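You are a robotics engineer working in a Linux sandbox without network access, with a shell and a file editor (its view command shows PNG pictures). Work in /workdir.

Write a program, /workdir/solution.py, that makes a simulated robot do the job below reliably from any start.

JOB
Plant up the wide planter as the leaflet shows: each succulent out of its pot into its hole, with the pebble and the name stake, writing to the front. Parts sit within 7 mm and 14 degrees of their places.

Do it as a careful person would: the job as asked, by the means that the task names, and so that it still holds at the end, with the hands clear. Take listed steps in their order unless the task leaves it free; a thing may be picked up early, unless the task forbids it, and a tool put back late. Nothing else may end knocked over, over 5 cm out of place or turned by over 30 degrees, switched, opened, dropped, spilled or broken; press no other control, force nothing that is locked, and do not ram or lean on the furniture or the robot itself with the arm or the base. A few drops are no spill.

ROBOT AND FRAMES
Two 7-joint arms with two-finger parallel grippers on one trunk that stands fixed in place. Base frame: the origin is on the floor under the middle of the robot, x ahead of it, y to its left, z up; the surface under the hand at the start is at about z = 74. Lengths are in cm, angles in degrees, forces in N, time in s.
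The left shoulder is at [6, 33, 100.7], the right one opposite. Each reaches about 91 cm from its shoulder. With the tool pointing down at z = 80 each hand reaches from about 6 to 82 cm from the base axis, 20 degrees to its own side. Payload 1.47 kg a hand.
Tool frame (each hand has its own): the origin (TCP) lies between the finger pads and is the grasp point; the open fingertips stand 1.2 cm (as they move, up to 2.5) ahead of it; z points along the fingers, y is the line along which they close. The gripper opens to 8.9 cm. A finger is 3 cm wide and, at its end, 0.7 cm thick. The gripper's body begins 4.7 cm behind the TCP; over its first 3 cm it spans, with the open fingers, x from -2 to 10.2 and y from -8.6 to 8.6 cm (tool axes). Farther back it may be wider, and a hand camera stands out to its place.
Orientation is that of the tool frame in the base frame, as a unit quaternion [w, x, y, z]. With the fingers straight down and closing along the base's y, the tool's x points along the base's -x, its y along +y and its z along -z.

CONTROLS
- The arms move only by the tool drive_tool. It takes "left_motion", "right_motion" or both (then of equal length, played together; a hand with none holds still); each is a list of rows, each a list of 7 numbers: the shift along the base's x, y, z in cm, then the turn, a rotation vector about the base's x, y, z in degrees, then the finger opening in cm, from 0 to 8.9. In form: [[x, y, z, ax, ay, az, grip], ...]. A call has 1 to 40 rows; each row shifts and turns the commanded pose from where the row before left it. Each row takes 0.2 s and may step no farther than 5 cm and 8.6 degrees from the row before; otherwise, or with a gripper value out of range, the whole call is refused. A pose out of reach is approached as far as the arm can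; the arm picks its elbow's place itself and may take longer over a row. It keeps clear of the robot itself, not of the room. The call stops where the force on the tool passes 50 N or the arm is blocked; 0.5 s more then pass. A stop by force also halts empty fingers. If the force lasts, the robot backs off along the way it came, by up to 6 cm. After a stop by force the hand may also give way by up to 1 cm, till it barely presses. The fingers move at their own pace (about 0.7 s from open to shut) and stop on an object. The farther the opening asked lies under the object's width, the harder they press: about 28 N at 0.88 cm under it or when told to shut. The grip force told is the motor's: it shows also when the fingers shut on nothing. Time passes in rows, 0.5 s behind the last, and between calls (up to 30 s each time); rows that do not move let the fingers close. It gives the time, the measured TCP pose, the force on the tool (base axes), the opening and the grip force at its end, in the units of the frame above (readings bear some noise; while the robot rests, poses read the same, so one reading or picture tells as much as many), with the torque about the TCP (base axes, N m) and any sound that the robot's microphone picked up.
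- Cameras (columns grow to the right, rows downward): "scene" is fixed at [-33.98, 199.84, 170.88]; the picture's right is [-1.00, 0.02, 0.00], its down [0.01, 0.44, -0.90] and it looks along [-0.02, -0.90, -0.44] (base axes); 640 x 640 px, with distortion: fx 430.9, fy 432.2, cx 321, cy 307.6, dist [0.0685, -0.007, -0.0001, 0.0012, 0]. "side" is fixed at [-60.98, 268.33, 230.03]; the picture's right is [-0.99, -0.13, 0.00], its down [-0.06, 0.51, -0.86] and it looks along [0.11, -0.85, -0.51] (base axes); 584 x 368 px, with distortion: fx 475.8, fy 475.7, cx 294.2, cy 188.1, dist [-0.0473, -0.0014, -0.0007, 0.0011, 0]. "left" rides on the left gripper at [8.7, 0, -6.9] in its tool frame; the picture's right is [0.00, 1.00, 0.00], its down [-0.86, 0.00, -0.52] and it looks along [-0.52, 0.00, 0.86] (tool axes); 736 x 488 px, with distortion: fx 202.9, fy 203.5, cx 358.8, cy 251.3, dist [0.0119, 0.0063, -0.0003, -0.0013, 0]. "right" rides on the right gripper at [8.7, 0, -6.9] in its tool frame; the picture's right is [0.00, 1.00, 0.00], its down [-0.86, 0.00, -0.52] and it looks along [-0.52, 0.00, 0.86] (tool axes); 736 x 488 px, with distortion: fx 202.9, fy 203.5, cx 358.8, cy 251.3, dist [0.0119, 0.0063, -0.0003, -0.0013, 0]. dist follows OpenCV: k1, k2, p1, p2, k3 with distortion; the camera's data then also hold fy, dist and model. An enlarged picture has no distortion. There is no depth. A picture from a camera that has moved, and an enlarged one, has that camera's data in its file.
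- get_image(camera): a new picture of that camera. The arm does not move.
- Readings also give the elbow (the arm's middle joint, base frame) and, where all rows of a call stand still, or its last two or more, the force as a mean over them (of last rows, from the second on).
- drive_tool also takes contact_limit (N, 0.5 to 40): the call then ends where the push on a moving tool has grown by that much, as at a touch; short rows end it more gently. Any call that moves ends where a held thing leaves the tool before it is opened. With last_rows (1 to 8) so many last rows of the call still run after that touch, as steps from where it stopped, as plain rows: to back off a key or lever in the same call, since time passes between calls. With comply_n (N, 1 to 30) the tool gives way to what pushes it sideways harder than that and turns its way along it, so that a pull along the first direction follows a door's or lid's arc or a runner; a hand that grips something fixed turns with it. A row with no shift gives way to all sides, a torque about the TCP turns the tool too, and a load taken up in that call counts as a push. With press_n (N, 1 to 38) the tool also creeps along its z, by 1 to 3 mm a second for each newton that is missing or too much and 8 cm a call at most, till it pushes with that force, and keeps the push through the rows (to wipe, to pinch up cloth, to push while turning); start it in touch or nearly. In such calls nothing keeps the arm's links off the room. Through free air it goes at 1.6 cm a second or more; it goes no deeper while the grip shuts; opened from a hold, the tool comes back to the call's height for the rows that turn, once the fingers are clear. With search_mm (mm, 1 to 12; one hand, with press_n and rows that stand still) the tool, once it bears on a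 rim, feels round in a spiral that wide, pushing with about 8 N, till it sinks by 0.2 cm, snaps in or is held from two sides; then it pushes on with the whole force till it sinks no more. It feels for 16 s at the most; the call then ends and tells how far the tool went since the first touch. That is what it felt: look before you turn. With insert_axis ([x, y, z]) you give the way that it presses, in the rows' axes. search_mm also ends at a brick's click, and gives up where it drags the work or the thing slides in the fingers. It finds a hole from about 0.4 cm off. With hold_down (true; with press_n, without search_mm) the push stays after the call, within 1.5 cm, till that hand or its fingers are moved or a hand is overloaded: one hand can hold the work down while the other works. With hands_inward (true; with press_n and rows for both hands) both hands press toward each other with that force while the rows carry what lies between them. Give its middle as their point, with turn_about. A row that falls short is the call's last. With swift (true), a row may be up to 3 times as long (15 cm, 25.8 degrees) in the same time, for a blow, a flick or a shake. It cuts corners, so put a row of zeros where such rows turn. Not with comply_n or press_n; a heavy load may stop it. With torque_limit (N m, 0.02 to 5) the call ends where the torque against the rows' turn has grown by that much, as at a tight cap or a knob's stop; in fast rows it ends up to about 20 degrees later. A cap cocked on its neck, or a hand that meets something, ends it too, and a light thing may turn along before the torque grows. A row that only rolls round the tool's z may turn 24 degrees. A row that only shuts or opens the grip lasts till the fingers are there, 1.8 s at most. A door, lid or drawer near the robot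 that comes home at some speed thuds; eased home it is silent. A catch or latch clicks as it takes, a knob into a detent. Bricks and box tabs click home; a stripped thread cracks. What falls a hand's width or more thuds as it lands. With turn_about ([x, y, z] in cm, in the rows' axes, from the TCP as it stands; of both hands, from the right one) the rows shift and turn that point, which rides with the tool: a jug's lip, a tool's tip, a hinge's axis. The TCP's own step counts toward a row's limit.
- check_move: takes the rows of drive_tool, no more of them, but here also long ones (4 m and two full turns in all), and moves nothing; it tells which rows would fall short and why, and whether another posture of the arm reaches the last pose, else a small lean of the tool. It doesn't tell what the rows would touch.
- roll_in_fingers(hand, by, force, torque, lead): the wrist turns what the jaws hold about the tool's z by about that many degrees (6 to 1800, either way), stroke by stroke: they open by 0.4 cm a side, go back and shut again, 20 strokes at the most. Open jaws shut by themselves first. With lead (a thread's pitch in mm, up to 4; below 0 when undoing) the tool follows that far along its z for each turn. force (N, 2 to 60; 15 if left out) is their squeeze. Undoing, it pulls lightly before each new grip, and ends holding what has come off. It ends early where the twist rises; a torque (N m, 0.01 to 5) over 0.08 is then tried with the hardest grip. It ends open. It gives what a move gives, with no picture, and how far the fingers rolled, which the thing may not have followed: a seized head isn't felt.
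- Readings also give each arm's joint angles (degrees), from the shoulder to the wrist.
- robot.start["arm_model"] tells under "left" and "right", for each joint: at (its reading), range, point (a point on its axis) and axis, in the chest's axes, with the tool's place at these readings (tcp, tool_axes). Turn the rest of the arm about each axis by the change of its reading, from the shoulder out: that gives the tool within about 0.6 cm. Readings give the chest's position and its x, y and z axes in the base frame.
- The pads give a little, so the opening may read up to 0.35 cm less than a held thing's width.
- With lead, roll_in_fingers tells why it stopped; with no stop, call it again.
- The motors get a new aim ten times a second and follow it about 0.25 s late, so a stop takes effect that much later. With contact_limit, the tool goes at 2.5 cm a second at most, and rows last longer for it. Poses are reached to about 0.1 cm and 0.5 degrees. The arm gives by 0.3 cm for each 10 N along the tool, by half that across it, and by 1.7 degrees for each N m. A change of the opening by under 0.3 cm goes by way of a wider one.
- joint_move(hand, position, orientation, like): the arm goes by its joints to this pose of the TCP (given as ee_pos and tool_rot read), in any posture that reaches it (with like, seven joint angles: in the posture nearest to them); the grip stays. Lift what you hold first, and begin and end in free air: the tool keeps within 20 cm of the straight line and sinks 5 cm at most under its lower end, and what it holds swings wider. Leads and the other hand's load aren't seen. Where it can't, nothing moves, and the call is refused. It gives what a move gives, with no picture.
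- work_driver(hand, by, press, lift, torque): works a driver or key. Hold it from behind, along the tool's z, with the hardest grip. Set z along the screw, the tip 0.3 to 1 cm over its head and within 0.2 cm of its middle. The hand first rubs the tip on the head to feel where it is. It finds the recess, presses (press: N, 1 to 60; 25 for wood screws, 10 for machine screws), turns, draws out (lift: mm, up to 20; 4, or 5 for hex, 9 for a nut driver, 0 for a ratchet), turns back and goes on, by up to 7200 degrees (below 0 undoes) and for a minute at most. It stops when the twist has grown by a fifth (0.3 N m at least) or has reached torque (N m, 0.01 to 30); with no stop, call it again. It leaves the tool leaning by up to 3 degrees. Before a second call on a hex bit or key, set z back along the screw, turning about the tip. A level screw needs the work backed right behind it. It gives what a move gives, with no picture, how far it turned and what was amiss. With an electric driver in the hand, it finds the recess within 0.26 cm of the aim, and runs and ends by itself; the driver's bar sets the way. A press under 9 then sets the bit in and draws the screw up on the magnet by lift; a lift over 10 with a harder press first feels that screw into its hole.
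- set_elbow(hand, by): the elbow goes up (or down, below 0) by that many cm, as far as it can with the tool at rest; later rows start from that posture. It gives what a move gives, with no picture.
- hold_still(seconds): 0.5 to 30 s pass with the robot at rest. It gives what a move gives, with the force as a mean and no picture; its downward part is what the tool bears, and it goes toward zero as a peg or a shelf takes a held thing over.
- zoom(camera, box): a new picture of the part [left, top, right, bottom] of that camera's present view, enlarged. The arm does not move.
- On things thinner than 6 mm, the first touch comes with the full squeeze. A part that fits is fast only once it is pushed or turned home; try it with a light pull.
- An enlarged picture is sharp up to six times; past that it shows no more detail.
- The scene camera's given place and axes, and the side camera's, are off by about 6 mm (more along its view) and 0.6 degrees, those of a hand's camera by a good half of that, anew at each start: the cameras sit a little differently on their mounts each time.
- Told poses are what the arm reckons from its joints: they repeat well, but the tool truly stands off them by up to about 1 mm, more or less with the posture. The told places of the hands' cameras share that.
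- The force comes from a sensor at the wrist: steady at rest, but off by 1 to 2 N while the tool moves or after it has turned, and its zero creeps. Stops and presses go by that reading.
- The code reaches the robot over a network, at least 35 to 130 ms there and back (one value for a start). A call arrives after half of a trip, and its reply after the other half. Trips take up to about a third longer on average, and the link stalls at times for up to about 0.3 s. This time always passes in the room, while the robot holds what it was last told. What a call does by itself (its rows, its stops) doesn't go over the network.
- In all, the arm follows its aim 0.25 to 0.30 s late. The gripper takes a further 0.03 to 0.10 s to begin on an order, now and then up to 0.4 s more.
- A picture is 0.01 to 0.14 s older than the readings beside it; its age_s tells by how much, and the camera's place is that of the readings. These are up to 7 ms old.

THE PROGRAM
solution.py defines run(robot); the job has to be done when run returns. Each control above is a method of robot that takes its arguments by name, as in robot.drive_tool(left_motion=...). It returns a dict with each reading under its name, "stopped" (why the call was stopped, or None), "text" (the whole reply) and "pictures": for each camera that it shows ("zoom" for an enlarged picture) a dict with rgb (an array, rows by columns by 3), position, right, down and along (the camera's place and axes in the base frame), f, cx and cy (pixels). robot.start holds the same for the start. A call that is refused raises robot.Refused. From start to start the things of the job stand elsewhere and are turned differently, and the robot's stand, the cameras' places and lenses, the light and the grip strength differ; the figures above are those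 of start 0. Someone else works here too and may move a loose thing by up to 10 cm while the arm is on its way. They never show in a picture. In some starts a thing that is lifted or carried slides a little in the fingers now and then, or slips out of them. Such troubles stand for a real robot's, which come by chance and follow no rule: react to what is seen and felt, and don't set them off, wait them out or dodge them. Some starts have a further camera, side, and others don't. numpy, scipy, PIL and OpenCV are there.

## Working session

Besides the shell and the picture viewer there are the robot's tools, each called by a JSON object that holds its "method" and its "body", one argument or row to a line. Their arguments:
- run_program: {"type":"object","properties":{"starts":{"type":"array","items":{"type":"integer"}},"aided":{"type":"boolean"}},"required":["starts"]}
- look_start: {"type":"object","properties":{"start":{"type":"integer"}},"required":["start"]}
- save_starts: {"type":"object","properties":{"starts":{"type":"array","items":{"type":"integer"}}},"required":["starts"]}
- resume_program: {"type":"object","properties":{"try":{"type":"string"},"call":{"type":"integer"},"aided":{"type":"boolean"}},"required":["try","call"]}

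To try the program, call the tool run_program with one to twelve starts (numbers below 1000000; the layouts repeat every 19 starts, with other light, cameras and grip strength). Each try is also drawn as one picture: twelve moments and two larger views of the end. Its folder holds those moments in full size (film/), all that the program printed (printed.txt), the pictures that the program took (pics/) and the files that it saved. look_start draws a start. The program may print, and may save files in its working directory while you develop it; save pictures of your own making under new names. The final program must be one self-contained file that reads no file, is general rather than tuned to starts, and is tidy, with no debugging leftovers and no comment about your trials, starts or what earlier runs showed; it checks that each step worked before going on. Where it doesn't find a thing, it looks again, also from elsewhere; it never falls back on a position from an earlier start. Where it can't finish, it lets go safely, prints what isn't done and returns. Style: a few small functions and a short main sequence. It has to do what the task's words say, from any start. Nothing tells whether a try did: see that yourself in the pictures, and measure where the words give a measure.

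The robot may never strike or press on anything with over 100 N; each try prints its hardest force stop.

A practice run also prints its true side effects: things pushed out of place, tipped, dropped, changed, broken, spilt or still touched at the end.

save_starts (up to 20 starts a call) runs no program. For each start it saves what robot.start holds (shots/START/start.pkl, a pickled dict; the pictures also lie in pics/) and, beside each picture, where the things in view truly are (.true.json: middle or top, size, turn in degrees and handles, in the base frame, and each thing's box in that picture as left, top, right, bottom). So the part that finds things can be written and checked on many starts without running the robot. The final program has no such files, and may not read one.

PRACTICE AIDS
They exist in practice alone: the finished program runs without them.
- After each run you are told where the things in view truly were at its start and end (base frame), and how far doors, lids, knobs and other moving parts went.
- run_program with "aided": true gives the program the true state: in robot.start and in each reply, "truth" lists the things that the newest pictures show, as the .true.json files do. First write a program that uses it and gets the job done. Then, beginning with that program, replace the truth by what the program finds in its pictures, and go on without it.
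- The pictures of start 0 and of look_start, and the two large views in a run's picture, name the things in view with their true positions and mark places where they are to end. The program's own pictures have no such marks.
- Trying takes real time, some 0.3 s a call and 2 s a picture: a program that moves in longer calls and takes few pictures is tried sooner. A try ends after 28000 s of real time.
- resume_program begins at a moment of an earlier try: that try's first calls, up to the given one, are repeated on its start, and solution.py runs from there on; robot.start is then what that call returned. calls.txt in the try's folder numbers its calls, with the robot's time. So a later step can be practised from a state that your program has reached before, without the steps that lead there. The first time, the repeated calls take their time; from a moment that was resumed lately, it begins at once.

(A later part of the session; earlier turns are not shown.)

```bash
cd /workdir; cat w/src/a_core.py w/src/b_arm.py w/src/c_view.py
```

```text
"""Plants up the succulent bowl as its leaflet shows.

Lengths are in cm and angles in degrees; a pose is a 4 x 4 matrix in the base frame.
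"""
import collections
import functools
import itertools

import cv2
import numpy as np
from scipy import ndimage
from scipy.optimize import least_squares, linear_sum_assignment, minimize
from scipy.spatial import cKDTree
from scipy.spatial.transform import Rotation

BENCH = 74.0
X, Y, Z = np.eye(3)


class Trouble(Exception):
    """A step did not work."""


def attempt(subject, step, *arguments):
    """Carries out a step and reports its trouble, if it has any."""
    try:
        step(*arguments)
    except Trouble as trouble:
        print(f"{subject}: {trouble}")


# ---------------------------------------------------------------- geometry

def pose(shift=(0, 0, 0), turn=(0, 0, 0)):
    """A pose from a position and a rotation vector."""
    out = np.eye(4)
    out[:3, :3] = cv2.Rodrigues(np.radians(np.asarray(turn, float)))[0]
    out[:3, 3] = shift
    return out


def pose_with_axes(position, axes):
    return pose(position, Rotation.from_matrix(np.transpose(axes)).as_rotvec(degrees=True))


def spin(axis, angle):
    return pose(turn=np.multiply(axis, angle))


def raised(frame, height):
    return pose(height * Z) @ frame


def turned(frame, turn):
    """A frame turned about its own origin by a rotation vector in base axes."""
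    return pose(frame[:3, 3], turn) @ pose(-frame[:3, 3]) @ frame


def upright(frame):
    return frame[2, 2] > 0.999


def carry(frame, points):
    """Points given in a frame, or in each of several frames, seen from outside it."""
    shift = frame[:3, 3] if frame.ndim == 2 else frame[:, None, :3, 3]
    return np.asarray(points) @ frame[..., :3, :3].swapaxes(-1, -2) + shift


def unit(v):
    return v / np.maximum(np.linalg.norm(v, axis=-1, keepdims=True), 1e-9)


def distance(a, b):
    return np.linalg.norm(np.subtract(a, b), axis=-1)


def dot(a, b):
    return np.multiply(a, b).sum(-1)


def angle_between(a, b):
    return np.degrees(np.arccos(np.clip(dot(unit(a), unit(b)), -1, 1)))


def angle_about(axis, a, b):
    """The signed angle from a to b, which both stand square to the axis."""
    return np.degrees(np.arctan2(dot(np.cross(a, b), axis), dot(a, b)))


def corner_angle(a, b, opposite):
    """The angle between sides a and b of a triangle."""
    return np.degrees(np.arccos(np.clip((a ** 2 + b ** 2 - opposite ** 2) / (2 * a * b), -1, 1)))


def bearing(v):
    return np.degrees(np.arctan2(v[..., 1], v[..., 0]))


def heading(angle):
    return spin(Z, angle)[:3, 0]


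def wrap(angle, period=360):
    return (angle + period / 2) % period - period / 2


def swing(a, b):
    """The shortest rotation vector that takes direction a to direction b."""
    return unit(np.cross(a, b)) * angle_between(a, b)


def turn_between(a, b):
    """The rotation vector, in base axes, that takes pose a to pose b."""
    return Rotation.from_matrix(b[:3, :3] @ a[:3, :3].T).as_rotvec(degrees=True)


def grid(*axes):
    return np.stack(np.meshgrid(*axes, indexing="ij"), -1)


def block(low, high, step=np.inf):
    """Points that fill a box; without a step, its corners."""
    return grid(*[np.linspace(a, b, int((b - a) / step) + 2) for a, b in zip(low, high)]).reshape(-1, 3)


def ring(radius, z, count=12):
    return np.array([radius * heading(360 * k / count) + z * Z for k in range(count)])


# ---------------------------------------------------------------- arms

DOWN = spin(Y, 180)
UPPER_ARM, UPPER_ARM_BEND, FOREARM, FOREARM_BEND, WRIST_OFFSET, HAND = 29.8, 10.2, 35.1, 12.7, 7.6, 24.7
SHOULDER_RADIUS, ELBOW_BULGE, ELBOW_RADIUS = 8, 9, 6
OPEN = 8.8
CLEAR_HEIGHT = BENCH + 18
GRIPPER_BODY = np.vstack([block([-2, -8.6, -5], [2, 8.6, -5]), block([11, -4, -11], [11, 4, -5])])
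GRIPPER_OUTLINE = np.vstack([GRIPPER_BODY, ring(5.5, 1)])
HAND_OUTLINE = np.vstack([GRIPPER_BODY, ring(10, -HAND - 3)])
TURNING_ROOM = np.vstack([ring(5.5, 1), ring(8.5, -6)])
HAND_SPINE = np.array([[0, 0, 0], [7, 0, -9], [0, 0, -9], [0, 0, -18], [0, 0, -27]])


def tool_pose(position, yaw, lean=(0, 0, 0)):
    """The tool pointing down, turned about the vertical and then leant by a rotation vector."""
    return pose(position, lean) @ spin(Z, yaw) @ DOWN


def fingertip(opening):
    """How far the fingertips stand ahead of the TCP."""
    return np.interp(opening, [0, 2.4, 4.4, 6.5, 7.8, 8.9], [2.45, 2.5, 2.38, 2.02, 1.62, 1.2])


def hand_boxes(opening):
    """Fingers, links, body, camera and wrist as (low, high) boxes in the tool frame."""
    inner, tip = opening / 2, fingertip(opening)
    finger = np.array([[[-1.5, inner, tip - 1.3], [1.5, inner + 0.7, tip]],
                       [[-1.5, inner, tip - 3.7], [1.5, inner + 1.3, tip - 1.3]],
                       [[-1.5, inner - 0.2, tip - 5.0], [1.5, inner + 1.8, tip - 3.7]],
                       [[-1.6, inner - 1.5, tip - 6.5], [1.6, inner + 3.2, tip - 5.0]],
                       [[-1.6, 0, tip - 10], [1.6, inner + 4.8, tip - 6.5]]])
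    rest = [[[-2.5, -5, -9], [2.5, 5, -4.7]], [[0, -4.5, -12], [10.2, 4.5, -5.5]], [[-4.5, -5, -25], [4.5, 5, -9]]]
    return np.concatenate([finger, np.sort(finger * [1, -1, 1], axis=1), rest])


def forearm_axes(wrist):
    """The directions of the forearm and of the elbow's axis, for wrists at these places from the shoulder."""
    outward = unit(wrist * [1, 1, 0])
    dip = np.radians(angle_between(wrist, Z) + corner_angle(distance(wrist, 0), FOREARM, UPPER_ARM) + FOREARM_BEND)
    return outward * np.sin(dip)[:, None] + Z * np.cos(dip)[:, None], np.cross(Z, outward)


def wrist_hinge(flange, along):
    """The axis about which the wrist bends. It bends upward where bending downward would twist it too far."""
    _, sideways = forearm_axes(flange)

    def across(hinge):
        return np.cross(forearm_axes(flange - WRIST_OFFSET * unit(np.cross(along, hinge)))[0], along)

    in_plane = (abs(dot(along, sideways)) < 0.22) & (dot(across(sideways), sideways) < 0.3)
    way = np.where(angle_between(across(sideways), sideways) > 115, -1, 1)[:, None]
    hinge = sideways
    for _ in range(6):
        hinge = way * unit(across(hinge))
    return np.where(in_plane[:, None], sideways, hinge)


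class Arm:
    """One arm with its gripper and its camera."""

    def __init__(self, robot, name):
        self.robot, self.name = robot, name
        self.side = 1 if name == "left" else -1
        self.chest, self.model = pose(robot.start["chest position"]), robot.start["arm_model"][name]
        self.shoulder = carry(self.chest, self.model["point"][1])
        self.home = tool_pose(self.shoulder + [27, 6 * self.side, 5], 180)
        self.other = None
        self.grip, self.tare, self.overhang, self.skyline = OPEN, 0, 0, BENCH
        self.read(robot.start)
        self.lens = robot.start["pictures"][name]
        self.mount = np.linalg.inv(self.tool) @ camera_pose(self.lens)
        self.mount_error = np.eye(4)
        self.gains = np.ones(3)
        self.bench_end, self.back = self.shoulder[1] + 19 * self.side, self.shoulder[0] + 60

    def read(self, reply):
        w, *xyz = reply[self.name + "_tool_rot"]
        self.tool = pose(reply[self.name + "_ee_pos"], Rotation.from_quat([*xyz, w]).as_rotvec(degrees=True))
        self.opening, self.load = reply[self.name + "_opening"], -reply[self.name + "_force"][2]
        self.joints = np.array(reply[self.name + "_joint angles"])

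    def call(self, control, **arguments):
        """Uses one of the robot's controls and takes in its readings."""
        try:
            reply = control(**arguments)
        except self.robot.Refused as refusal:
            raise Trouble(str(refusal)) from refusal
        self.read(reply)
        return reply

    def posture(self, tools):
        """The seven joint angles that reach each tool pose with the elbow up."""
        tools = np.reshape(tools, (-1, 4, 4))
        along = tools[:, :3, 2]
        flange = tools[:, :3, 3] - HAND * along - self.shoulder
        hinge = wrist_hinge(flange, along)
        offset = unit(np.cross(along, hinge))
        wrist = flange - WRIST_OFFSET * offset
        forearm, sideways = forearm_axes(wrist)
        lift = angle_between(wrist, Z) - corner_angle(distance(wrist, 0), UPPER_ARM, FOREARM) - UPPER_ARM_BEND
        elbow = 180 - corner_angle(UPPER_ARM, FOREARM, distance(wrist, 0)) + UPPER_ARM_BEND + FOREARM_BEND
        twist, bend = angle_about(forearm, sideways, hinge), angle_about(hinge, forearm, along)
        roll = angle_about(along, tools[:, :3, 0], offset)
        return np.c_[-self.side * bearing(wrist), lift, 0 * lift, elbow, -self.side * twist, bend, self.side * roll]

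    def tool_at(self, joints):
        """The tool pose at the seven joint angles."""
        tool = pose_with_axes(self.model["tcp"], self.model["tool_axes"])
        for point, axis, angle in [*zip(self.model["point"], self.model["axis"], joints - self.model["at"])][::-1]:
            tool = pose(point) @ spin(axis, angle) @ np.linalg.inv(pose(point)) @ tool
        return self.chest @ tool

    def elbow_room(self, joints):
        """How far the elbow's housing, which bulges to the outside, stays within the end of the bench."""
        turn, lift = np.radians([joints[..., 0], joints[..., 1] + UPPER_ARM_BEND])
        out = ELBOW_BULGE * np.cos(turn) - UPPER_ARM * np.sin(turn) * np.sin(lift) + ELBOW_RADIUS
        return self.side * (self.bench_end - self.shoulder[1]) - out

    def beyond_end(self, tools, outline):
        """How far an outline in the tool's frame stands out over the end of the bench, where a wall may be."""
        return (self.side * (carry(tools, outline)[..., 1] - self.bench_end)).max(-1, initial=0)

    def strain(self, tools):
        """How awkward each tool pose is: about 0 when easy, infinite when out of reach or without room."""
        joints = self.posture(tools)
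        elbow, twist, bend, roll = joints[:, 3], abs(joints[:, 4]), joints[:, 5], abs(joints[:, 6])
        from_shoulder = distance(carry(tools, GRIPPER_OUTLINE)[..., :2], self.shoulder[:2]).min(1)
        wrist_ahead = carry(tools, [-HAND * Z])[:, 0, 0] - self.shoulder[0]
        from_parked = distance(carry(tools, HAND_SPINE)[..., None, :2], carry(self.other.home, HAND_SPINE)[:, :2])
        allowed = ((elbow > 44) & (elbow < 168) & (twist < 120) & (bend > -70) & (roll < 160) & (wrist_ahead > 14)
                   & (self.elbow_room(joints) > 0) & (self.beyond_end(tools, HAND_OUTLINE) == 0)
                   & (from_shoulder > SHOULDER_RADIUS) & (from_parked.min((1, 2)) > 15.5))
        excess = [(75 - elbow) / 30, (elbow - 155) / 20, (30 - abs(bend)) / 25, -bend / 100,
                  (twist - 50) / 40, (roll - 110) / 40, self.beyond_end(tools, TURNING_ROOM) / 2]
        return np.where(allowed, np.clip(excess, 0, 1.2).sum(0), np.inf)

    def roll_to(self, tools):
        """How far the wrist has to roll to reach each tool pose."""
        return abs(self.posture(tools)[:, 6] - self.joints[6])

    def coordinates(self, tool):
        """Position, lean and yaw, the yaw counted so that the wrist never passes its stop."""
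        lean = swing(-Z, tool[:3, 2])
        yaw = bearing(-(pose(turn=-lean) @ tool)[:3, 0])
        joints = self.posture(tool)[0]
        middle = 180 + self.side * (joints[6] - joints[0])
        return np.r_[tool[:3, 3], lean, middle + wrap(yaw - middle)]

    def path(self, goal, step, lean_step, yaw_step, least=0):
        """Tool poses along the straight line to the goal."""
        a, b = self.coordinates(self.tool), self.coordinates(goal)
        turn = distance(a[3:6], b[3:6]) / lean_step + abs(a[6] - b[6]) / yaw_step
        count = int(max(distance(a[:3], b[:3]) / step, turn, least)) + 1
        return np.array([tool_pose(c[:3], c[6], c[3:6]) for c in np.linspace(a, b, count + 1)])

    def untwisted(self, tool):
        """The nearest tool pose that leans only toward the shoulder or away from it."""
        sideways, along = unit(np.cross(Z, tool[:3, 3] - self.shoulder)), tool[:3, 2]
        return turned(tool, swing(along, along - dot(along, sideways) * sideways))

    def sweep(self, waypoints):
        """The joint angles on the way through the waypoints."""
        joints = self.posture([self.tool, *waypoints])
        return np.linspace(joints[:-1], joints[1:], 8).reshape(-1, 7)

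    def route(self, goal):
        """Waypoints to the goal, bowed forward as far as it takes to keep the elbow off a side wall."""
        twist = abs(self.posture(goal)[0, 4] - self.joints[4])
        options = []
        for bow in range(0, 25, 4):
            tools = self.path(goal, 12 if bow else 22 if self.holds() else 32, 30 if bow else 60, 240, twist / 80)
            tools[:, 0, 3] += bow * np.sin(np.linspace(0, np.pi, len(tools)))
            waypoints = [*map(self.untwisted, tools[1:-1]), goal]
            room = self.elbow_room(self.sweep(waypoints)).min()
            options.append((min(room, -0.5) - 0.02 * bow, waypoints))
        return max(options, key=lambda option: option[0])[1]

    def is_at(self, goal, shift=0.6, turn=3):
        return distance(self.tool[:3, 3], goal[:3, 3]) < shift and np.linalg.norm(turn_between(self.tool, goal)) < turn

    def drive(self, rows, **options):
        """Plays the rows; tells whether they ran to their end."""
        for first in range(0, len(rows), 40):
            motion = [[*map(float, row), float(self.grip)] for row in rows[first:first + 40]]
            if self.call(self.robot.drive_tool, **{self.name + "_motion": motion}, **options)["stopped"]:
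                return False
        return True

    def move(self, goal, step=3.0, **options):
        """Moves straight to a goal nearby; tells whether the tool arrived."""
        tools = self.path(goal, step, 8, 8)
        rows = [np.r_[b[:3, 3] - a[:3, 3], turn_between(a, b)] for a, b in zip(tools, tools[1:])]
        return self.drive(rows, **options) and self.is_at(goal)

    def swing_to(self, goal, joints=None):
        """Moves by the joints, which keeps the elbow up and off the walls; failing that, in short parts or straight."""
        *xyz, w = Rotation.from_matrix(goal[:3, :3]).as_quat().tolist()
        like = self.posture(goal)[0] if joints is None else joints
        try:
            return not self.call(self.robot.joint_move, hand=self.name, position=goal[:3, 3].tolist(),
                                 orientation=[w, *xyz], like=like.tolist())["stopped"]
        except Trouble:
            if joints is not None:
                return self.move(goal)
            stops = [(self.aloft(self.tool_at(angles)), angles) for angles in np.linspace(self.joints, like, 6)[1:-1]]
            return all(self.swing_to(*stop) for stop in stops + [(goal, like)])

    def too_low(self, tool):
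        """By how much the hand or its load is too low to pass over what is on the bench."""
        height = max(CLEAR_HEIGHT, self.holds() * (self.skyline + 2.5 + self.overhang))
        return max(height - tool[2, 3], CLEAR_HEIGHT - 4 - carry(tool, GRIPPER_OUTLINE)[:, 2].min(), 0)

    def aloft(self, tool):
        return raised(tool, self.too_low(tool))

    def in_the_open(self, tool):
        """The pose near another, aloft and off the wall, from which the hand can swing freely."""
        return pose(-self.side * self.beyond_end(tool, TURNING_ROOM) * Y) @ self.aloft(tool)

    def draw_back(self, goal):
        if not (self.is_at(goal) or self.move(goal, 1.5) or self.is_at(goal, 3, 10)):
            raise Trouble(f"the {self.name} hand was stopped on its way up")

    def rise(self):
        self.draw_back(self.aloft(self.tool))

    def travel(self, goal):
        """Goes up to a clear height, allowing for the dip of the joints' way, across, and down to the goal."""
        self.rise()
        self.draw_back(self.in_the_open(self.tool))
        dip = max(self.too_low(self.tool_at(joints)) for joints in self.sweep(self.route(self.in_the_open(goal))))
        dip *= dip > 0.7
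        self.draw_back(raised(self.tool, dip))
        if not (all(self.swing_to(tool) for tool in self.route(raised(self.in_the_open(goal), dip)))
                and all(self.is_at(tool) or self.move(tool, contact_limit=6) for tool in (self.aloft(goal), goal))):
            raise Trouble(f"the {self.name} hand was stopped on its way")

        self.grip = min(opening, OPEN)
        self.drive([np.zeros(6)])

    def holds(self):
        return self.grip == 0 and self.opening > 0.5

    def get_ready(self):
        """Comes in from the bench's end, where a wall may be, and turns the camera to the far side."""
        far_out = self.side * (self.tool[1, 3] - self.home[1, 3])
        if far_out > 1:
            self.move(pose(-self.side * min(far_out, 8) * Y) @ self.tool)
        self.swing_to(tool_pose(self.tool[:3, 3], 180))

    def park(self):
        """Goes out of the other arm's way."""
        if not self.is_at(self.home) and not self.holds():
            self.travel(self.home)

    def viewpoint(self, target, eye):
        """A reachable tool pose that sees the target past the fingers, the camera as near to eye as it gets."""
        aims = grid(range(0, 360, 15), [-22, -11, 0], [-32, -16, 0, 16, 32]).reshape(-1, 3)
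        turns = np.array([spin(Z, roll) @ spin(X, up) @ spin(Y, aside) for roll, up, aside in aims])
        for back in range(0, 40, 2):
            place = eye + back * unit(self.home[:3, 3] + [12, -10 * self.side, 8] - eye)
            tools = pose(place, swing(Z, target - place)) @ turns @ np.linalg.inv(self.mount)
            lean = angle_between(tools[:, :3, 2], -Z)
            cost = (self.strain(tools) + (lean / 45) ** 2 + (distance(aims[:, 1:], [-11, 0]) / 30) ** 2
                    + self.roll_to(tools) / 150)
            gap = distance(carry(tools, HAND_SPINE)[:, :, None], carry(self.other.tool, HAND_SPINE)).min((1, 2))
            too_far = carry(tools, GRIPPER_OUTLINE)[..., 0].max(1) > self.back + 2
            cramped = (distance(tools[:, :2, 3], self.shoulder[:2]) < 21) | (self.beyond_end(tools, TURNING_ROOM) > 0)
            cost[(lean > 55) | (tools[:, 2, 3] < CLEAR_HEIGHT) | too_far | cramped | (gap < 18.5)] = np.inf
            if np.isfinite(cost.min()):
                return tools[cost.argmin()]
        raise Trouble("no place to look from")

    def snap(self, target, radius):
        """A picture, enlarged to what lies within the radius of the target."""
        size = np.array(self.lens["rgb"].shape[1::-1])
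        sight = carry(np.linalg.inv(self.tool @ self.mount @ self.mount_error), target)
        half = size * np.clip(self.lens["f"] * radius / sight[2] / size[1], 1 / 12, 1 / 2)
        middle = np.clip(self.lens["f"] * sight[:2] / sight[2] + [self.lens["cx"], self.lens["cy"]], half, size - half)
        box = np.r_[middle - half, middle + half].round().astype(int).tolist()
        return View(self.robot.zoom(camera=self.name, box=box)["pictures"]["zoom"], self)

    def look(self, target, offset, radius):
        """Pictures the target from the given offset, whose x counts away from the shoulder."""
        self.other.park()
        self.travel(self.viewpoint(target, target + carry(spin(Z, bearing(target - self.shoulder)), offset)))
        if self.grip < OPEN:
            self.set_grip(OPEN)
        return self.snap(target, radius)


# ---------------------------------------------------------------- pictures

# Ranges of hue, saturation and brightness, once the picture is scaled so that the bench has the colour WOOD.
WOOD = np.array([1, 0.78, 0.52])
COLOURS = {
    "wood": [(26, 40), (0.33, 0.72), (0.42, 9)],
    "red": [(-2, 19), (0.45, 1), (0.15, 9)],
    "dark": [(0, 50), (0, 1), (0, 0.38)],
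    "pale": [(-90, 270), (0, 0.32), (0.6, 9)],
    "faded": [(-90, 270), (0, 0.42), (0.4, 9)],
    "white": [(41, 130), (0, 0.25), (0.33, 9)],
    "copper": [(18, 32), (0.69, 1), (0.3, 9)],
    "golden": [(39, 60), (0.6, 1), (0.2, 9)],
    "green": [(68, 130), (0.35, 1), (0.1, 9)],
    "blue": [(160, 230), (0.13, 1), (0.12, 9)],
    "purple": [(-85, -14), (0.24, 1), (0.1, 9)],
    "pink": [(-13, 8), (0.25, 0.6), (0.17, 9)],
    "any": [(-90, 270), (0, 1), (0, 99)],
}


def camera_pose(picture):
    return pose_with_axes(picture["position"], [picture["right"], picture["down"], picture["along"]])


class View:
    """One picture of a hand's camera, with both hands masked out."""

    def __init__(self, picture, arm):
        self.arm, self.told, self.rgb = arm, camera_pose(picture), picture["rgb"]
        self.f, self.centre = picture["f"], np.array([picture["cx"], picture["cy"]])
        self.size = np.array(self.rgb.shape[1::-1])
        self.sums = {}
        self.relative_to(np.eye(4))
        self.clear = np.pad(np.ones(self.size[::-1] - 2, np.uint8), 1)
        for hand in (arm, arm.other):
            for low, high in hand_boxes(hand.opening):
                self.hide(self.outline(carry(hand.tool, block(low - 0.1, high + 0.1))))

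    def outline(self, corners):
        """The pixels that a convex body covers."""
        covered = np.zeros_like(self.clear)
        if len(corners) > 2 and carry(self.inverse, corners)[:, 2].min() > 0.5:
            cv2.fillConvexPoly(covered, cv2.convexHull(self.project(corners).astype(np.int32)), 1)
        return covered

    def relative_to(self, frame):
        """Sets the frame in which points are given."""
        self.camera = np.linalg.inv(frame) @ self.told @ self.arm.mount_error
        self.inverse, self.eye = np.linalg.inv(self.camera), self.camera[:3, 3]
        return self

    def project(self, points):
        sight = carry(self.inverse, points)
        return self.centre + self.f * sight[..., :2] / np.maximum(sight[..., 2:], 0.5)

    def on_level(self, pixels, z):
        rays = np.c_[(pixels - self.centre) / self.f, np.ones(len(pixels))] @ self.camera[:3, :3].T
        return self.eye + rays * (z - self.eye[2]) / rays[:, 2:]

    def sample(self, image, points):
        pixels = np.clip(self.project(points).round(), 0, self.size - 1).astype(int)
        return image[pixels[..., 1], pixels[..., 0]]

    def hsv(self):
        balanced = cv2.GaussianBlur(self.rgb * self.arm.gains, (0, 0), 0.8).astype(np.float32)
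        hue, saturation, value = cv2.split(cv2.cvtColor(balanced, cv2.COLOR_RGB2HSV))
        wood = value[(abs(hue - 34) < 4) & (abs(saturation - 0.5) < 0.13) & (value > np.percentile(value, 95) / 2.5)]
        return cv2.merge([(hue + 90) % 360 - 90, saturation, value / np.median(wood if len(wood) > 500 else value)])

    def mask(self, colour):
        low, high = zip(*COLOURS[colour])
        return cv2.inRange(self.hsv, low, high) & self.clear

    def hide(self, pixels):
        self.clear, self.sums = self.clear & ~pixels, {}

    def backdrop(self):
        """The pale areas that are too large to be a part: the leaflet, the walls and the floor."""
        pale = cv2.dilate(cv2.medianBlur(self.mask("pale"), 5), np.ones((9, 9), np.uint8))
        labels = ndimage.label(pale)[0]
        return pale & (np.bincount(labels.ravel()) > 0.08 * self.f ** 2)[labels]

    def gather(self, likes, corners):
        """Adds up the weights of the colours within a convex solid's outline; a pixel counts for its first match."""
        key = tuple(likes.items())
        if key not in self.sums:
            weights = np.select([self.mask(colour) > 0 for colour in likes], list(likes.values()))
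            self.sums[key] = weights.cumsum(1, np.float32)
        x, y = cv2.convexHull(self.project(corners).astype(np.float32))[:, 0].T
        rows = np.arange(max(int(y.min()) + 1, 0), min(int(y.max()) + 1, self.size[1]))
        rise = np.roll(y, -1) - y + 1e-9
        cuts = x + (rows[:, None] - y) * ((np.roll(x, -1) - x) / rise)
        ends = np.array([cuts[:, rise < 0].max(1, initial=0), cuts[:, rise > 0].min(1)])
        left, right = self.sums[key][rows, ends.clip(0, self.size[0] - 1).astype(int)]
        return float((right - left).sum())

    def contrast(self, corners):
        """How well a small convex body's outline follows an edge in the picture, give or take a few pixels."""
        hull = cv2.convexHull(self.project(corners).astype(np.float32))[:, 0]
        middle, rays = (hull.min(0) + hull.max(0)) / 2, ring(1, 0, 60)[:, :2]
        normals = (np.roll(hull, 1, 0) - hull)[:, ::-1] * [1, -1]
        radii = 1 / (rays @ normals.T / dot(normals, hull - middle)).max(1, keepdims=True)
        middles = middle + grid(range(-7, 8), range(-7, 8)).reshape(-1, 1, 2)
        inside, outside = [cv2.remap(self.rgb, np.float32(middles + rays * (radii + k)), None, cv2.INTER_LINEAR)
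                           for k in (-1.2, 1.2)]
        step = np.log((inside + 8.0) / (outside + 8.0))
        step = np.hypot(step.mean(2), 2 * (step[..., 0] - step[..., 2]))
        return (step / (step + 0.15)).mean(1).max()


def votes(views, colour, points):
    """The share of the views that show each point in the colour."""
    shown = sum(view.sample(view.mask(colour), points) for view in views)
    return shown / (sum(view.sample(view.clear, points) for view in views) + 0.5)


def agreement(solids, frame, views, near):
    """How well solids at a pose explain the views: about the matching area, in square cm at the place near."""
    return np.mean([sum(view.gather(likes, carry(frame, corners)) for corners, likes in solids)
                    * (distance(view.eye, near) / view.f) ** 2 for view in views])


def refine(solids, frame, views, steps):
    """The best pose nearby; steps are the first shifts and turns to try, 0 for those that stay fixed."""
    moves = np.diag(steps)[np.nonzero(steps)]

    def moved(amounts):
        shift, turn = np.split(amounts @ moves, 2)
        return pose(shift) @ turned(frame, turn)

    best = np.zeros(len(moves))
    for size in (1, -0.4):
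        simplex = best + size * np.eye(len(moves) + 1, len(moves), -1)
        best = minimize(lambda amounts: -agreement(solids, moved(amounts), views, frame[:3, 3]), best,
                        method="Nelder-Mead", options=dict(initial_simplex=simplex, xatol=0.03, fatol=0.02)).x
    return moved(best)


def specks(view, middle):
    """The pixels of the white grains on the soil."""
    grey = view.rgb.mean(2).astype(np.float32)
    spots = cv2.GaussianBlur(grey, (0, 0), 0.9) - cv2.GaussianBlur(grey, (0, 0), 2.7)
    y, x = np.array(np.nonzero(((spots == ndimage.maximum_filter(spots, 7)) & (spots > 12))[1:-1, 1:-1])) + 1
    before, after = np.c_[spots[y, x - 1], spots[y - 1, x]], np.c_[spots[y, x + 1], spots[y + 1, x]]
    pixels = np.c_[x, y] + (before - after) / (before + after - 2 * spots[y, x, None] - 1e-6) / 2
    return pixels[distance(view.on_level(pixels, middle[2]), middle) < 11.3]


def pair_up(a, b):
    """Which points of two slightly shifted patterns belong together."""
    shifts = (b[None] - a[:, None]).reshape(-1, 3)
    shifts = np.r_[shifts[distance(shifts, 0) < 2], [np.zeros(3)]]
    support = cKDTree(shifts).query_ball_point(shifts, 0.12, return_length=True)
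    gap, nearest = cKDTree(b).query(a + shifts[support.argmax()])
    return np.flatnonzero(gap < 0.2), nearest[gap < 0.2]


def calibrate(arms, views, middle):
    """Finds how the cameras sit on their mounts: all views must agree on where the soil's grains lie."""
    pixels = [specks(view, middle) for view in views]

    def grains(errors):
        for arm, error in zip(arms, errors.reshape(-1, 6)):
            arm.mount_error = pose(error[:3], error[3:])
        for view in views:
            view.relative_to(np.eye(4))
        return [view.on_level(seen, middle[2]) for view, seen in zip(views, pixels)]

    def misfit(errors):
        points = grains(errors)
        return np.concatenate([points[i][a] - points[j][b] for i, j, a, b in pairs])[:, :2].ravel()

    errors = np.zeros(6 * len(arms))
    for _ in range(4):
        points = grains(errors)
        pairs = [(i, j, *pair_up(points[i], points[j])) for i, j in itertools.combinations(range(len(views)), 2)]
        errors = least_squares(lambda e: np.r_[misfit(e) / 0.1, e / 0.2], errors, loss="soft_l1").x
    left_over = misfit(errors)
    if len(left_over) < 60 * len(pairs) or np.median(abs(left_over)) > 0.12:
        raise Trouble("the views of the soil do not agree")
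```

```bash
cd /workdir; cat w/src/d_parts.py w/src/e_scene.py
```

```text
# ---------------------------------------------------------------- the kit

SOIL, RIM, RIM_INSIDE, RIM_OUTSIDE = 6.6, 7.9, 12.7, 13.1
ROOT_DEPTH = 6.8
CLOSE_LOOKS = [[-15, 0, 22], [5, 16, 22], [0, 0, 26], [5, -16, 22]]
SLIDE, ON_THE_BENCH = [0.4, 0.4, 0.4, 0, 0, 0], [0.4, 0.4, 0, 0, 0, 3]
UPRIGHT, FREE = [0.5, 0.5, 0.5, 0, 0, 20], [0.5, 0.5, 0.5, 8, 8, 15]


def chamfered(*levels):
    """A tapering square body from the half width, corner cut and height above the root's foot at each level."""
    outlines = [[[half, half - cut, z - ROOT_DEPTH], [half, cut - half, z - ROOT_DEPTH]] for half, cut, z in levels]
    return np.vstack([carry(spin(Z, yaw), np.vstack(outlines)) for yaw in (0, 90, 180, 270)])


def grasps(yaws, tilts=range(-90, 91, 10), levels=(0,), back=0.8, asides=(0,)):
    """Tool poses round points on a part's axis, at the yaws and tilted about the line along which the fingers close."""
    return np.array([pose(level * Z, yaw * Z) @ DOWN @ spin(Y, tilt) @ pose([aside, 0, -back])
                     for yaw, tilt, level, aside in itertools.product(yaws, tilts, levels, asides)])


def lying(height, lean=90):
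    """The pose of a part that leans back, with its middle at a height."""
    return pose(height * Z, lean * Y) @ pose(3 * Z)


def attitudes(step, period):
    """Orientations from upright to lying, about a step apart."""
    leans = [lean for tilt in range(0, 100, step) for lean in ring(tilt, 0, 1 + int(360 * heading(tilt)[1] / step))]
    return [pose(turn=lean) @ spin(Z, yaw) for lean in leans for yaw in wrap(np.arange(0, period, 30), period)]


# A solid is a convex body's corners, with weights for the colours that are expected and not expected on it.
MOUTH = [(ring(RIM_INSIDE, z, 60), {"red": -1, "pale": -1}) for z in (RIM, SOIL)]
FRONT_MARK = (block([-RIM_OUTSIDE, -2, RIM - 0.5], [-RIM_INSIDE, 2, RIM]), {"pale": 0.3, "red": -0.3})
ROOT_BALL = chamfered((1.6, 0.4, 0), (1.82, 0.45, 0.3), (2.11, 0.42, 4.5), (1.6, 0.5, 5))
POT = chamfered((2.1, 0.3, 1), (2.55, 0.3, 5.5))
HOLDER = block([-1.3, -2.1, -9], [1.3, 2.1, -6.1])
PALE = {"pale": 1, "wood": -1, "dark": -0.5, "red": -0.5}

# A way to hold a part: its width there, the fingers' opening as they come, tool poses in its frame, and a handicap.
Grip = collections.namedtuple("Grip", "width opening grasps handicap", defaults=[0])


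class Part:
    """A part of the kit. Its first solid is its head, and its first grip is round that.

    Its frame has its origin in the head, foot above its lower end, and z up when it is in place.
    """

    turns, probes, slack, grip_depth = [0], [np.eye(4)], 1.6, 1.8
    wobble, play, looks = SLIDE, 0.65, CLOSE_LOOKS

    def __init__(self, name, x, y, solids):
        self.name = name
        self.seat = pose([x, y, SOIL - self.sinks + self.foot])
        self.solids = self.solids_held = self.solids_on_soil = self.solids_seated = solids
        self.frame, self.set_downs, self.vain_searches, self.done = None, 0, 0, False

    def corners(self, frame):
        return carry(frame, np.vstack([corners for corners, _ in self.solids]))

    def pixels(self, corners, views):
        """How many pixels within a body's outline have the part's colour, and how many there are."""
        return np.array([sum(view.gather({colour: 1}, corners) for view in views) for colour in (self.colour, "any")])

    def cover(self, frame, views):
        """The share of the part's head that shows in its colour at this pose, less that share in a band round it."""
        inside, wider = [self.pixels(carry(frame, scale * self.solids[0][0]), views) for scale in (1, 1.8)]
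        band = wider - inside
        return inside[0] / (inside[1] + 50) - band[0] / (band[1] + 50)

    def likeness(self, frame, views, on_soil):
        """Above 1 where the views really show the part at this pose."""
        cover = self.cover(frame, views)
        shapes = [self.solids, self.solids_seated] if on_soil else [self.solids]
        area = max(agreement(solids, frame, views, frame[:3, 3]) for solids in shapes)
        in_sight = np.mean([view.sample(view.clear, self.corners(frame)) for view in views])
        return cover * area / max(in_sight, 0.5) / self.least_area if cover > 0.35 else -np.inf

    def fit(self, solids, views, guess):
        """The pose near the guessed place that explains the views best."""
        merit = functools.partial(agreement, solids, views=views, near=guess[:3, 3])
        frames = [guess] + sorted(guess @ self.attitudes, key=merit)[-3:]
        return max((refine(solids, frame, views, self.freedom) for frame in frames), key=merit)

    def sits_at(self, seat, views):
        """Whether the views show the part sunk into the soil at this pose."""
        frame = refine(self.solids_seated, seat, views, self.wobble)
        counts = [self.pixels(carry(frame, corners), views) for corners, _ in self.solids_seated]
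        return (distance(frame[:3, 3], seat[:3, 3]) < self.play and all(shown > 0.35 * whole for shown, whole in counts)
                and self.right_way_round(frame, views))

    def right_way_round(self, frame, views):
        return True

    def settled(self, frame, views, on_soil):
        """The pose in which the part rests, given the fitted one."""
        return frame


class Plant(Part):
    foot, sinks, radius, least_area = ROOT_DEPTH, 4.4, 2.0, 2.0
    turns, freedom, attitudes = [0, 90, 180, 270], FREE, attitudes(22, 90)
    probes = [np.eye(4), *map(pose, ring(0.5, 0, 4)), spin(Z, 16), spin(Z, -16)]
    rests = [pose(foot * Z)] + [lying(2.3, 86) @ spin(Z, turn) for turn in turns]
    grips = [Grip(4.6, 6.8, grasps(range(0, 360, 15))),
             Grip(4.2, 6.5, grasps(turns, [*range(-130, -69, 15), *range(70, 131, 15)], [-3.6, -5.4], 1.6))]

    def __init__(self, name, x, y, colour, widest, top):
        """The rosette is given by its radius and height where it is widest and at its top."""
        rosette = (np.vstack([ring(1.2, -0.75), ring(*widest), ring(*top)]),
                   {colour: 0.5, "wood": -0.3, "red": -0.3, "dark": -0.3})
        root_ball = (ROOT_BALL, {colour: -0.2, "wood": -1, "dark": 1, "red": -0.2, "pale": -0.3})
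        super().__init__(name, x, y, [rosette, root_ball])
        self.colour, self.solids_seated = colour, [rosette]
        self.solids_on_soil = [rosette, (ROOT_BALL, {colour: -0.2, "wood": 2.5, "red": -0.3, "any": -0.12})]
        self.potted = [rosette, (POT, {colour: -0.2, "wood": -0.5, "dark": 0.9, "red": 0.9})]

    def settled(self, frame, views, on_soil):
        """A plant that seems nearly upright is so. If it stands high, the fingers must stay above its pot."""
        point = refine(self.solids[:1], pose(frame[:3, 3]), views, SLIDE)[:3, 3]
        height = -1 if on_soil else point[2] - self.foot - BENCH
        afloat = carry(frame, ROOT_BALL)[:, 2].min() - BENCH
        self.grip_depth, trust = (1.05, 0.8) if height > 0.5 else (Part.grip_depth, 0.93)
        if afloat > 1.8 and height < 1.7:  # a dark pot nearby was taken for the root ball
            trust = 0.5
        fits = [(trust * agreement(self.solids, frame, views, point), raised(frame, np.clip(-afloat, 0, 0.3)))]
        for solids, yaw, least_height in (self.potted, 0, 0.5), (self.solids, 0, -0.5), (self.solids, 45, -0.5):
            if height > least_height:
                standing = refine(solids, pose(point, yaw * Z), views, UPRIGHT)
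                fits.append((agreement(solids, standing, views, point), standing))
        return max(fits, key=lambda fit: fit[0])[1]


class Stake(Part):
    foot, sinks, radius, least_area = 8.45, 3.0, 1.0, 3.5
    probes, slack = [pose(shift * X) for shift in (0, 0.2, -0.2, 0.4, -0.4)], 1.3
    wobble, play, looks = [0.4, 0.4, 0, 0, 4, 0], 1.25, [[-22, 0, 19], *CLOSE_LOOKS[1:]]
    colour, freedom = "pale", FREE
    attitudes = [attitude @ pose(shift * Z) for attitude in attitudes(15, 180) for shift in (0, 6)]
    rests = [lying(0.4), lying(0.4, -90)]
    grips = [Grip(4.4, 6.0, grasps([0, 180])), Grip(1.2, 2.8, grasps([0, 180], [-110, -90, -70, 70, 90, 110], [-6])),
             Grip(2.3, 3.8, np.vstack([spin(X, side) @ grasps([0, 180], [-90, 90], [2.5]) for side in (90, -90)]))]

    def __init__(self, name, x, y):
        plate, neck = block([-0.15, -2.2, -1.15], [0.15, 2.2, 1.15]), block([-0.15, -0.6, -5.2], [0.15, 0.6, -1.15])
        stem = np.vstack([neck, neck - 2.2 * Z, block([-0.15, -0.3, -self.foot], [0.15, 0.3, -8])])
        super().__init__(name, x, y, [(plate, PALE), (stem, PALE)])
        self.solids_seated = self.solids_on_soil = [(plate, PALE), (neck, PALE)]
        self.solids_held = [(corners, {"faded": 1, "any": -1}) for corners in (plate, stem)]

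    def writing(self, frame, views):
        """Above 0 where the writing is on the frame's front, below 0 where it is on the back."""
        plate = carry(frame, block([0, -1.6, -0.6], [0, 1.6, 0.6], 0.06))
        facing = np.array([unit(frame[:3, 3] - view.eye) @ frame[:3, 0] for view in views])
        ink = np.array([np.log1p(view.sample(view.rgb, plate)[:, 0].astype(float)).std() for view in views])
        return facing ** 3 @ (np.minimum(ink, 0.2) - 0.1)

    def right_way_round(self, frame, views):
        return self.writing(frame, views) > 0

    def settled(self, frame, views, on_soil):
        return frame if self.writing(frame, views) > 0 else frame @ spin(Z, 180)


class Pebble(Part):
    foot, sinks, radius, least_area = 1.1, 0.5, 1.0, 1.9
    colour, turns, freedom, attitudes, play = "pale", range(0, 360, 15), SLIDE, [np.eye(4)], 0.55
    rests = [pose(foot * Z)]
    grips = [Grip(2.4, 3.4, grasps(turns, [0], asides=[0.5, -0.5, 0])),
             Grip(2.4, 3.4, grasps(turns, [-12, 0, 12], asides=[0, 1, -1]), handicap=0.7),
             Grip(2.4, 3.4, grasps([0, 180], range(-130, 131, 10)), handicap=0.7)]

    def __init__(self, name, x, y):
        profile = [(0.8, -1.1), (1.15, -0.8), (1.22, 0.15), (0.7, 0.91), (0.2, 1.1)]
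        super().__init__(name, x, y, [(np.vstack([ring(radius, z, 24) for radius, z in profile]), PALE)])

    def resting(self, frame, views):
        """The pebble on its flat base, on its side or on its pointed top, whichever its outline shows."""
        ways = [(0, 0), *itertools.product(range(0, 360, 10), (81, 119))]
        rests = [pose(frame[:3, 3], yaw * Z) @ spin(Y, tilt) for yaw, tilt in ways]
        return max(rests, key=lambda rest: sum(v.contrast(self.corners(rest)) + 0.01 * upright(rest) for v in views))

    def right_way_round(self, frame, views):
        return upright(self.resting(frame, views))

    def settled(self, frame, views, on_soil):
        """Its underside is in the shade, which makes it seem higher than it is."""
        rest = self.resting(frame, views)
        return raised(rest, 0.2 * rest[2, 2] - 0.25)


def leaflet():
    """The parts in the order of the leaflet's steps, with their places: x to the planter's back, y to its left."""
    return [Plant("purple aeonium", 6.6, -3.6, "purple", (2.55, -0.35), (1.45, 1.3)),
            Plant("blue chalk senecio", 6.6, 3.6, "blue", (2.1, 0.4), (1.8, 1.5)),
            Plant("white ghost plant", 0, -7.3, "white", (2.35, -0.15), (1.35, 1.2)),
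            Plant("dwarf aloe", 0, 0, "green", (1.8, 0.2), (1.45, 1.65)),
            Plant("golden sedum", 0, 7.3, "golden", (2.25, -0.15), (1.35, 1.3)),
            Stake("name stake", 10.7, 0),
            Pebble("river pebble", -10.6, 0),
            Plant("coppertone sedum", -6.6, -3.6, "copper", (2.2, -0.1), (1.3, 1.3)),
            Plant("pink echeveria", -6.6, 3.6, "pink", (2.5, -0.25), (1.15, 1.45))]


# ---------------------------------------------------------------- finding things

CELL = 0.5
SPACE = grid(np.arange(15, 100, CELL), np.arange(-80, 80, CELL), BENCH + np.arange(0, 15, 1.0))
GROUND = SPACE[:, :, 0]


def cells(points):
    """The row and column of the ground's cell under each point."""
    index = ((points - GROUND[0, 0])[..., :2] / CELL).round()
    return index.clip(0, np.subtract(GROUND.shape[:2], 1)).astype(np.int32)


def footprint(corners, margin):
    """The cells under a convex body and within the margin of it."""
    outline = cv2.convexHull(cells(corners[:, None] + ring(margin, 0)).reshape(-1, 2)[:, ::-1].copy())
    return cv2.fillConvexPoly(np.zeros(GROUND.shape[:2], np.uint8), outline, 1) > 0


class Scene:
    """What is known of the bench and the things on it."""

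    def __init__(self, robot):
        self.arms = left, right = Arm(robot, "left"), Arm(robot, "right")
        left.other, right.other = right, left
        self.parts = leaflet()
        self.planter, self.on_bench, self.overview, self.surveys, self.known = None, None, [], 0, False
        self.filled, self.holder = np.ones(SPACE.shape[:3], bool), None

    def arm_near(self, point):
        """The arm that is nearer to a point, favouring the one that is already out."""
        return min(self.arms, key=lambda arm: distance(arm.shoulder, point) + 9 * arm.is_at(arm.home))

    def survey(self):
        """Pictures the whole bench, each time from other places, and finds its colour and its ends."""
        self.overview = []
        for arm in self.arms:
            middle = np.array([arm.shoulder[0] + 57, 0.8 * arm.shoulder[1], BENCH])
            offsets = carry(pose(-9 * X, 50 * self.surveys * Z), ring(-16, 36, 3)) * [1, arm.side, 1]
            views = [arm.look(middle, offset, 60) for offset in offsets]
            front = middle + block([-29, -20, 0], [-15, 20, 0], 1)
            colours = np.vstack([v.sample(v.rgb, front)[v.sample(v.clear, front) > 0] for v in views]) + 2.0
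            arm.gains = WOOD / np.median(colours / colours[:, 1:2], axis=0)
            self.overview += views
        self.surveys += 1
        patches, count = ndimage.label(ndimage.binary_erosion(votes(self.overview, "wood", GROUND) > 0.3, iterations=3))
        if count == 0:
            raise Trouble("the bench is not to be seen")
        wood = GROUND[patches == 1 + np.bincount(patches.ravel())[1:].argmax()]
        self.on_bench = ((GROUND >= wood.min(0)) & (GROUND <= wood.max(0))).all(2)
        for arm in self.arms:
            arm.bench_end = arm.side * max((arm.side * wood[:, 1]).max(), arm.side * arm.bench_end)
        for view in self.overview:
            view.hide(view.backdrop())
        self.carve(self.overview)

    def carve(self, views):
        """Space is filled unless a view shows bare wood through it or it would float; the thin stake is added."""
        seen = sum(view.sample(view.clear, SPACE) for view in views) >= 3
        self.filled = (self.filled | seen) & (votes(views, "wood", SPACE) == 0)
        for level in range(5, SPACE.shape[2]):
            self.filled[..., level] &= self.filled[..., level - 2:level].any(2)
        self.filled |= ndimage.binary_dilation(seen & (votes(views, "pale", SPACE) > 0.55))

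    def find_planter(self):
        """Finds the planter's red rim in the overview, then its exact place and its front mark from close by."""
        red, wood = [votes(self.overview, colour, GROUND + RIM * Z) for colour in ("red", "wood")]
        radius = distance(grid(*2 * [np.arange(-14, 14.1, CELL)]), 0)
        rim, inside = abs(radius - RIM_INSIDE - 0.3) < 0.5, radius < RIM_INSIDE - 1.5
        match = cv2.filter2D(red, -1, rim / rim.sum()) - cv2.filter2D(red + wood, -1, inside / inside.sum())
        if match.max() < 0.2:
            raise Trouble("the planter is not to be seen")
        middle = GROUND.reshape(-1, 3)[match.argmax()]
        for arm in self.arms:
            arm.back = middle[0] + RIM_OUTSIDE + 7
        views = [arm.look(middle + SOIL * Z, offset, 16) for arm in self.arms[::-1] for offset in CLOSE_LOOKS]
        if self.planter is None:
            calibrate(self.arms, views, middle + SOIL * Z)
            self.carve(views + [view.relative_to(np.eye(4)) for view in self.overview])
        centred = refine(MOUTH, pose(middle), views, [0.4, 0.4, 0, 0, 0, 0])
        rim = carry(centred, ring((RIM_INSIDE + RIM_OUTSIDE) / 2, RIM - 0.1, 360))
        mark = ndimage.uniform_filter1d(votes(views, "pale", rim) - votes(views, "red", rim), 17, mode="wrap")
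        frame = centred @ spin(Z, 180 + mark.argmax())
        self.planter = refine(MOUTH + [FRONT_MARK], frame, views, ON_THE_BENCH)
        self.known = True
        self.check_planter(views)

    def in_planter(self, points, radius=RIM_INSIDE):
        return distance(points[..., :2], self.planter[:2, 3]) < radius

    def mouth(self, view):
        """The pixels on and within the planter's rim."""
        rim = carry(self.planter, ring(RIM_OUTSIDE, RIM, 60))
        return view.outline(rim[carry(view.inverse, rim)[:, 2] > 1])

    def patches(self, part, views, area):
        """The places within an area where the views agree on a patch of the part's colour and size, best first."""
        share = votes(views, part.colour, SPACE).astype(np.float32) ** 2
        inner, outer = [cv2.GaussianBlur(share, (0, 0), k * part.radius / CELL) for k in (0.5, 2.5)]
        behind = SPACE[..., 0] - self.planter[0, 3] - RIM_OUTSIDE  # the leaflet stands there
        likely = (distance(SPACE, self.planter[:3, 3]) < 54) & (SPACE[..., 2] < BENCH + 11) & (behind < 2)
        possible = (area & ndimage.maximum_filter(self.on_bench, (21, 1)))[..., None] & (behind < 11)
        strength = (inner - 2 * outer) * possible * np.where(likely & self.on_bench[..., None], 1, 0.4)
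        peaks = strength == ndimage.maximum_filter(strength, (9, 9, 7)).clip(max(0.25 * strength.max(), 0.02))
        places = SPACE[peaks][np.argsort(-strength[peaks])]
        taken = footprint(carry(self.planter, FRONT_MARK[0]), 0.7) & (part.colour == "pale")
        for other in self.parts:
            if other.done:
                taken |= footprint(other.corners(self.planter @ other.seat), 1)
        return places[~taken[tuple(cells(places).T)]]

    def check_planter(self, views):
        """Makes sure that the red rim still shows where the planter was found."""
        rim = carry(self.planter, ring(RIM_INSIDE + 0.2, RIM - 0.3, 120))
        if votes(views, "red", rim).sum() + 4 < 0.37 * votes(views, "any", rim).sum():
            self.known = False
            raise Trouble("the planter has moved")

    def find_near(self, part, point, first=True):
        """Looks closely round a point; tells whether the part is there, be it loose or in its place."""
        arm, views = self.arm_near(point), []
        for offset in part.looks:
            views.append(arm.look(point, offset, 13))
            part.done = len(views) > 1 and self.in_planter(point) and part.sits_at(self.planter @ part.seat, views)
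            if part.done:
                return True
        for view in views:
            view.hide(view.backdrop() & ~self.mouth(view))
        self.carve(views)
        places = self.patches(part, views, distance(GROUND[..., :2], point[:2]) < 9)[:3]
        found = len(places) > 0 and self.identify(part, views, places)
        if found and first and distance(part.frame[:2, 3], point[:2]) > 7:  # it was at the pictures' edge
            return self.find_near(part, part.frame[:3, 3], False)
        return found

    def identify(self, part, views, places):
        """Fits the part at the likely places and takes the best fit, if that is good."""
        on_soil = bool(self.in_planter(places[0]))
        solids = part.solids_on_soil if on_soil else part.solids
        for view in views:  # soil looks like a root ball, and wood like its roots
            view.hide(view.mask("wood") & ~self.mouth(view) if on_soil else self.mouth(view))
        guesses = [pose(place) for place in places if self.in_planter(place) == on_soil]
        likeness = functools.partial(part.likeness, views=views, on_soil=on_soil)
        fitted = max((part.fit(solids, views, guess) for guess in guesses), key=likeness)
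        if likeness(fitted) < 0:  # the fit may have strayed to another plant's root ball
            fitted = refine(solids[:1], guesses[0], views, SLIDE)
        frame = part.settled(fitted, views, on_soil)
        if max(likeness(fitted), likeness(frame)) < 1:
            return False
        part.frame = frame
        return True

    def find(self, part):
        """Finds a part where it was last seen or else anywhere on the bench."""
        if part.frame is not None and self.find_near(part, part.frame[:3, 3]):
            return
        searched = []
        for _ in range(3):
            if searched or part.frame is not None:
                self.survey()
            places = [place for place in self.patches(part, self.overview, True)
                      if all(distance(place, other) > 5 for other in itertools.chain(*searched))]
            searched.append(places[:3])
            if any(self.find_near(part, place) for place in places[:3]):
                return
        part.vain_searches += 1
        raise Trouble("it is nowhere to be seen")

    def review(self, parts):
        """Pictures the whole planter, follows it if it was nudged, and notes which of the parts are in their places."""
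        middle = self.planter[:3, 3] + RIM * Z
        views = [arm.look(middle, offset, 16) for arm in self.arms for offset in CLOSE_LOOKS[::2]]
        self.planter = refine(MOUTH + [FRONT_MARK], self.planter, views, ON_THE_BENCH)
        self.check_planter(views)
        for part in parts:
            part.done = part.sits_at(self.planter @ part.seat, views)

    def take_off_map(self, part):
        """Takes a part out of the overview, and frees the space where it was unless its pot may be there."""
        for view in self.overview:
            view.hide(view.outline(carry(part.frame, 1.2 * part.solids[0][0])))
        if part.grip_depth == Part.grip_depth:
            self.filled[footprint(part.corners(part.frame), 0.5)] = False
        if isinstance(part, Stake) and self.holder is None and part.frame[2, 2] > 0.98:
            self.holder = carry(part.frame, HOLDER)  # being of wood, it is not told from the bench

    def heights(self, part):
        """How high each cell of the bench is built up by anything but the part."""
        heights = np.where(self.filled, SPACE[..., 2], BENCH)[..., :11].max(2)
        heights = ndimage.grey_opening(heights, 2)
        heights[(heights == BENCH + 10) & (GROUND[..., 0] > self.arms[0].back)] = BENCH + 30  # the leaflet
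        heights[footprint(part.corners(part.frame), 1) | ~self.on_bench] = BENCH
        if self.holder is not None:
            heights[footprint(self.holder, 0)] = self.holder[:, 2].max()
        for arm in self.arms:
            heights[arm.side * (GROUND[..., 1] - arm.bench_end) > 3] = BENCH + 30
        heights[self.in_planter(GROUND, RIM_OUTSIDE)] = BENCH + RIM
        heights[self.in_planter(GROUND, RIM_INSIDE - 0.4)] = BENCH + SOIL
        for other in self.parts:
            if other.done:
                corners = other.corners(self.planter @ other.seat)
                heights[footprint(corners, 0.2)] = corners[:, 2].max() + 0.5
        return heights

    def free_spot(self, part, arm):
        """A bare place on the bench, well back from its edge, on the arm's side and within reach of the other."""
        room = ndimage.distance_transform_edt((self.heights(part) < BENCH + 1) & self.on_bench) * CELL
        from_edge = GROUND[..., 0] - GROUND[self.on_bench, 0].min()
        aside = abs(arm.side * GROUND[..., 1] - 7.5)
        merit = np.minimum(room, 8) - 0.5 * abs(from_edge - 16) - np.maximum(0.1 * aside, aside - 13.5)
        return GROUND.reshape(-1, 3)[merit.argmax()]
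```

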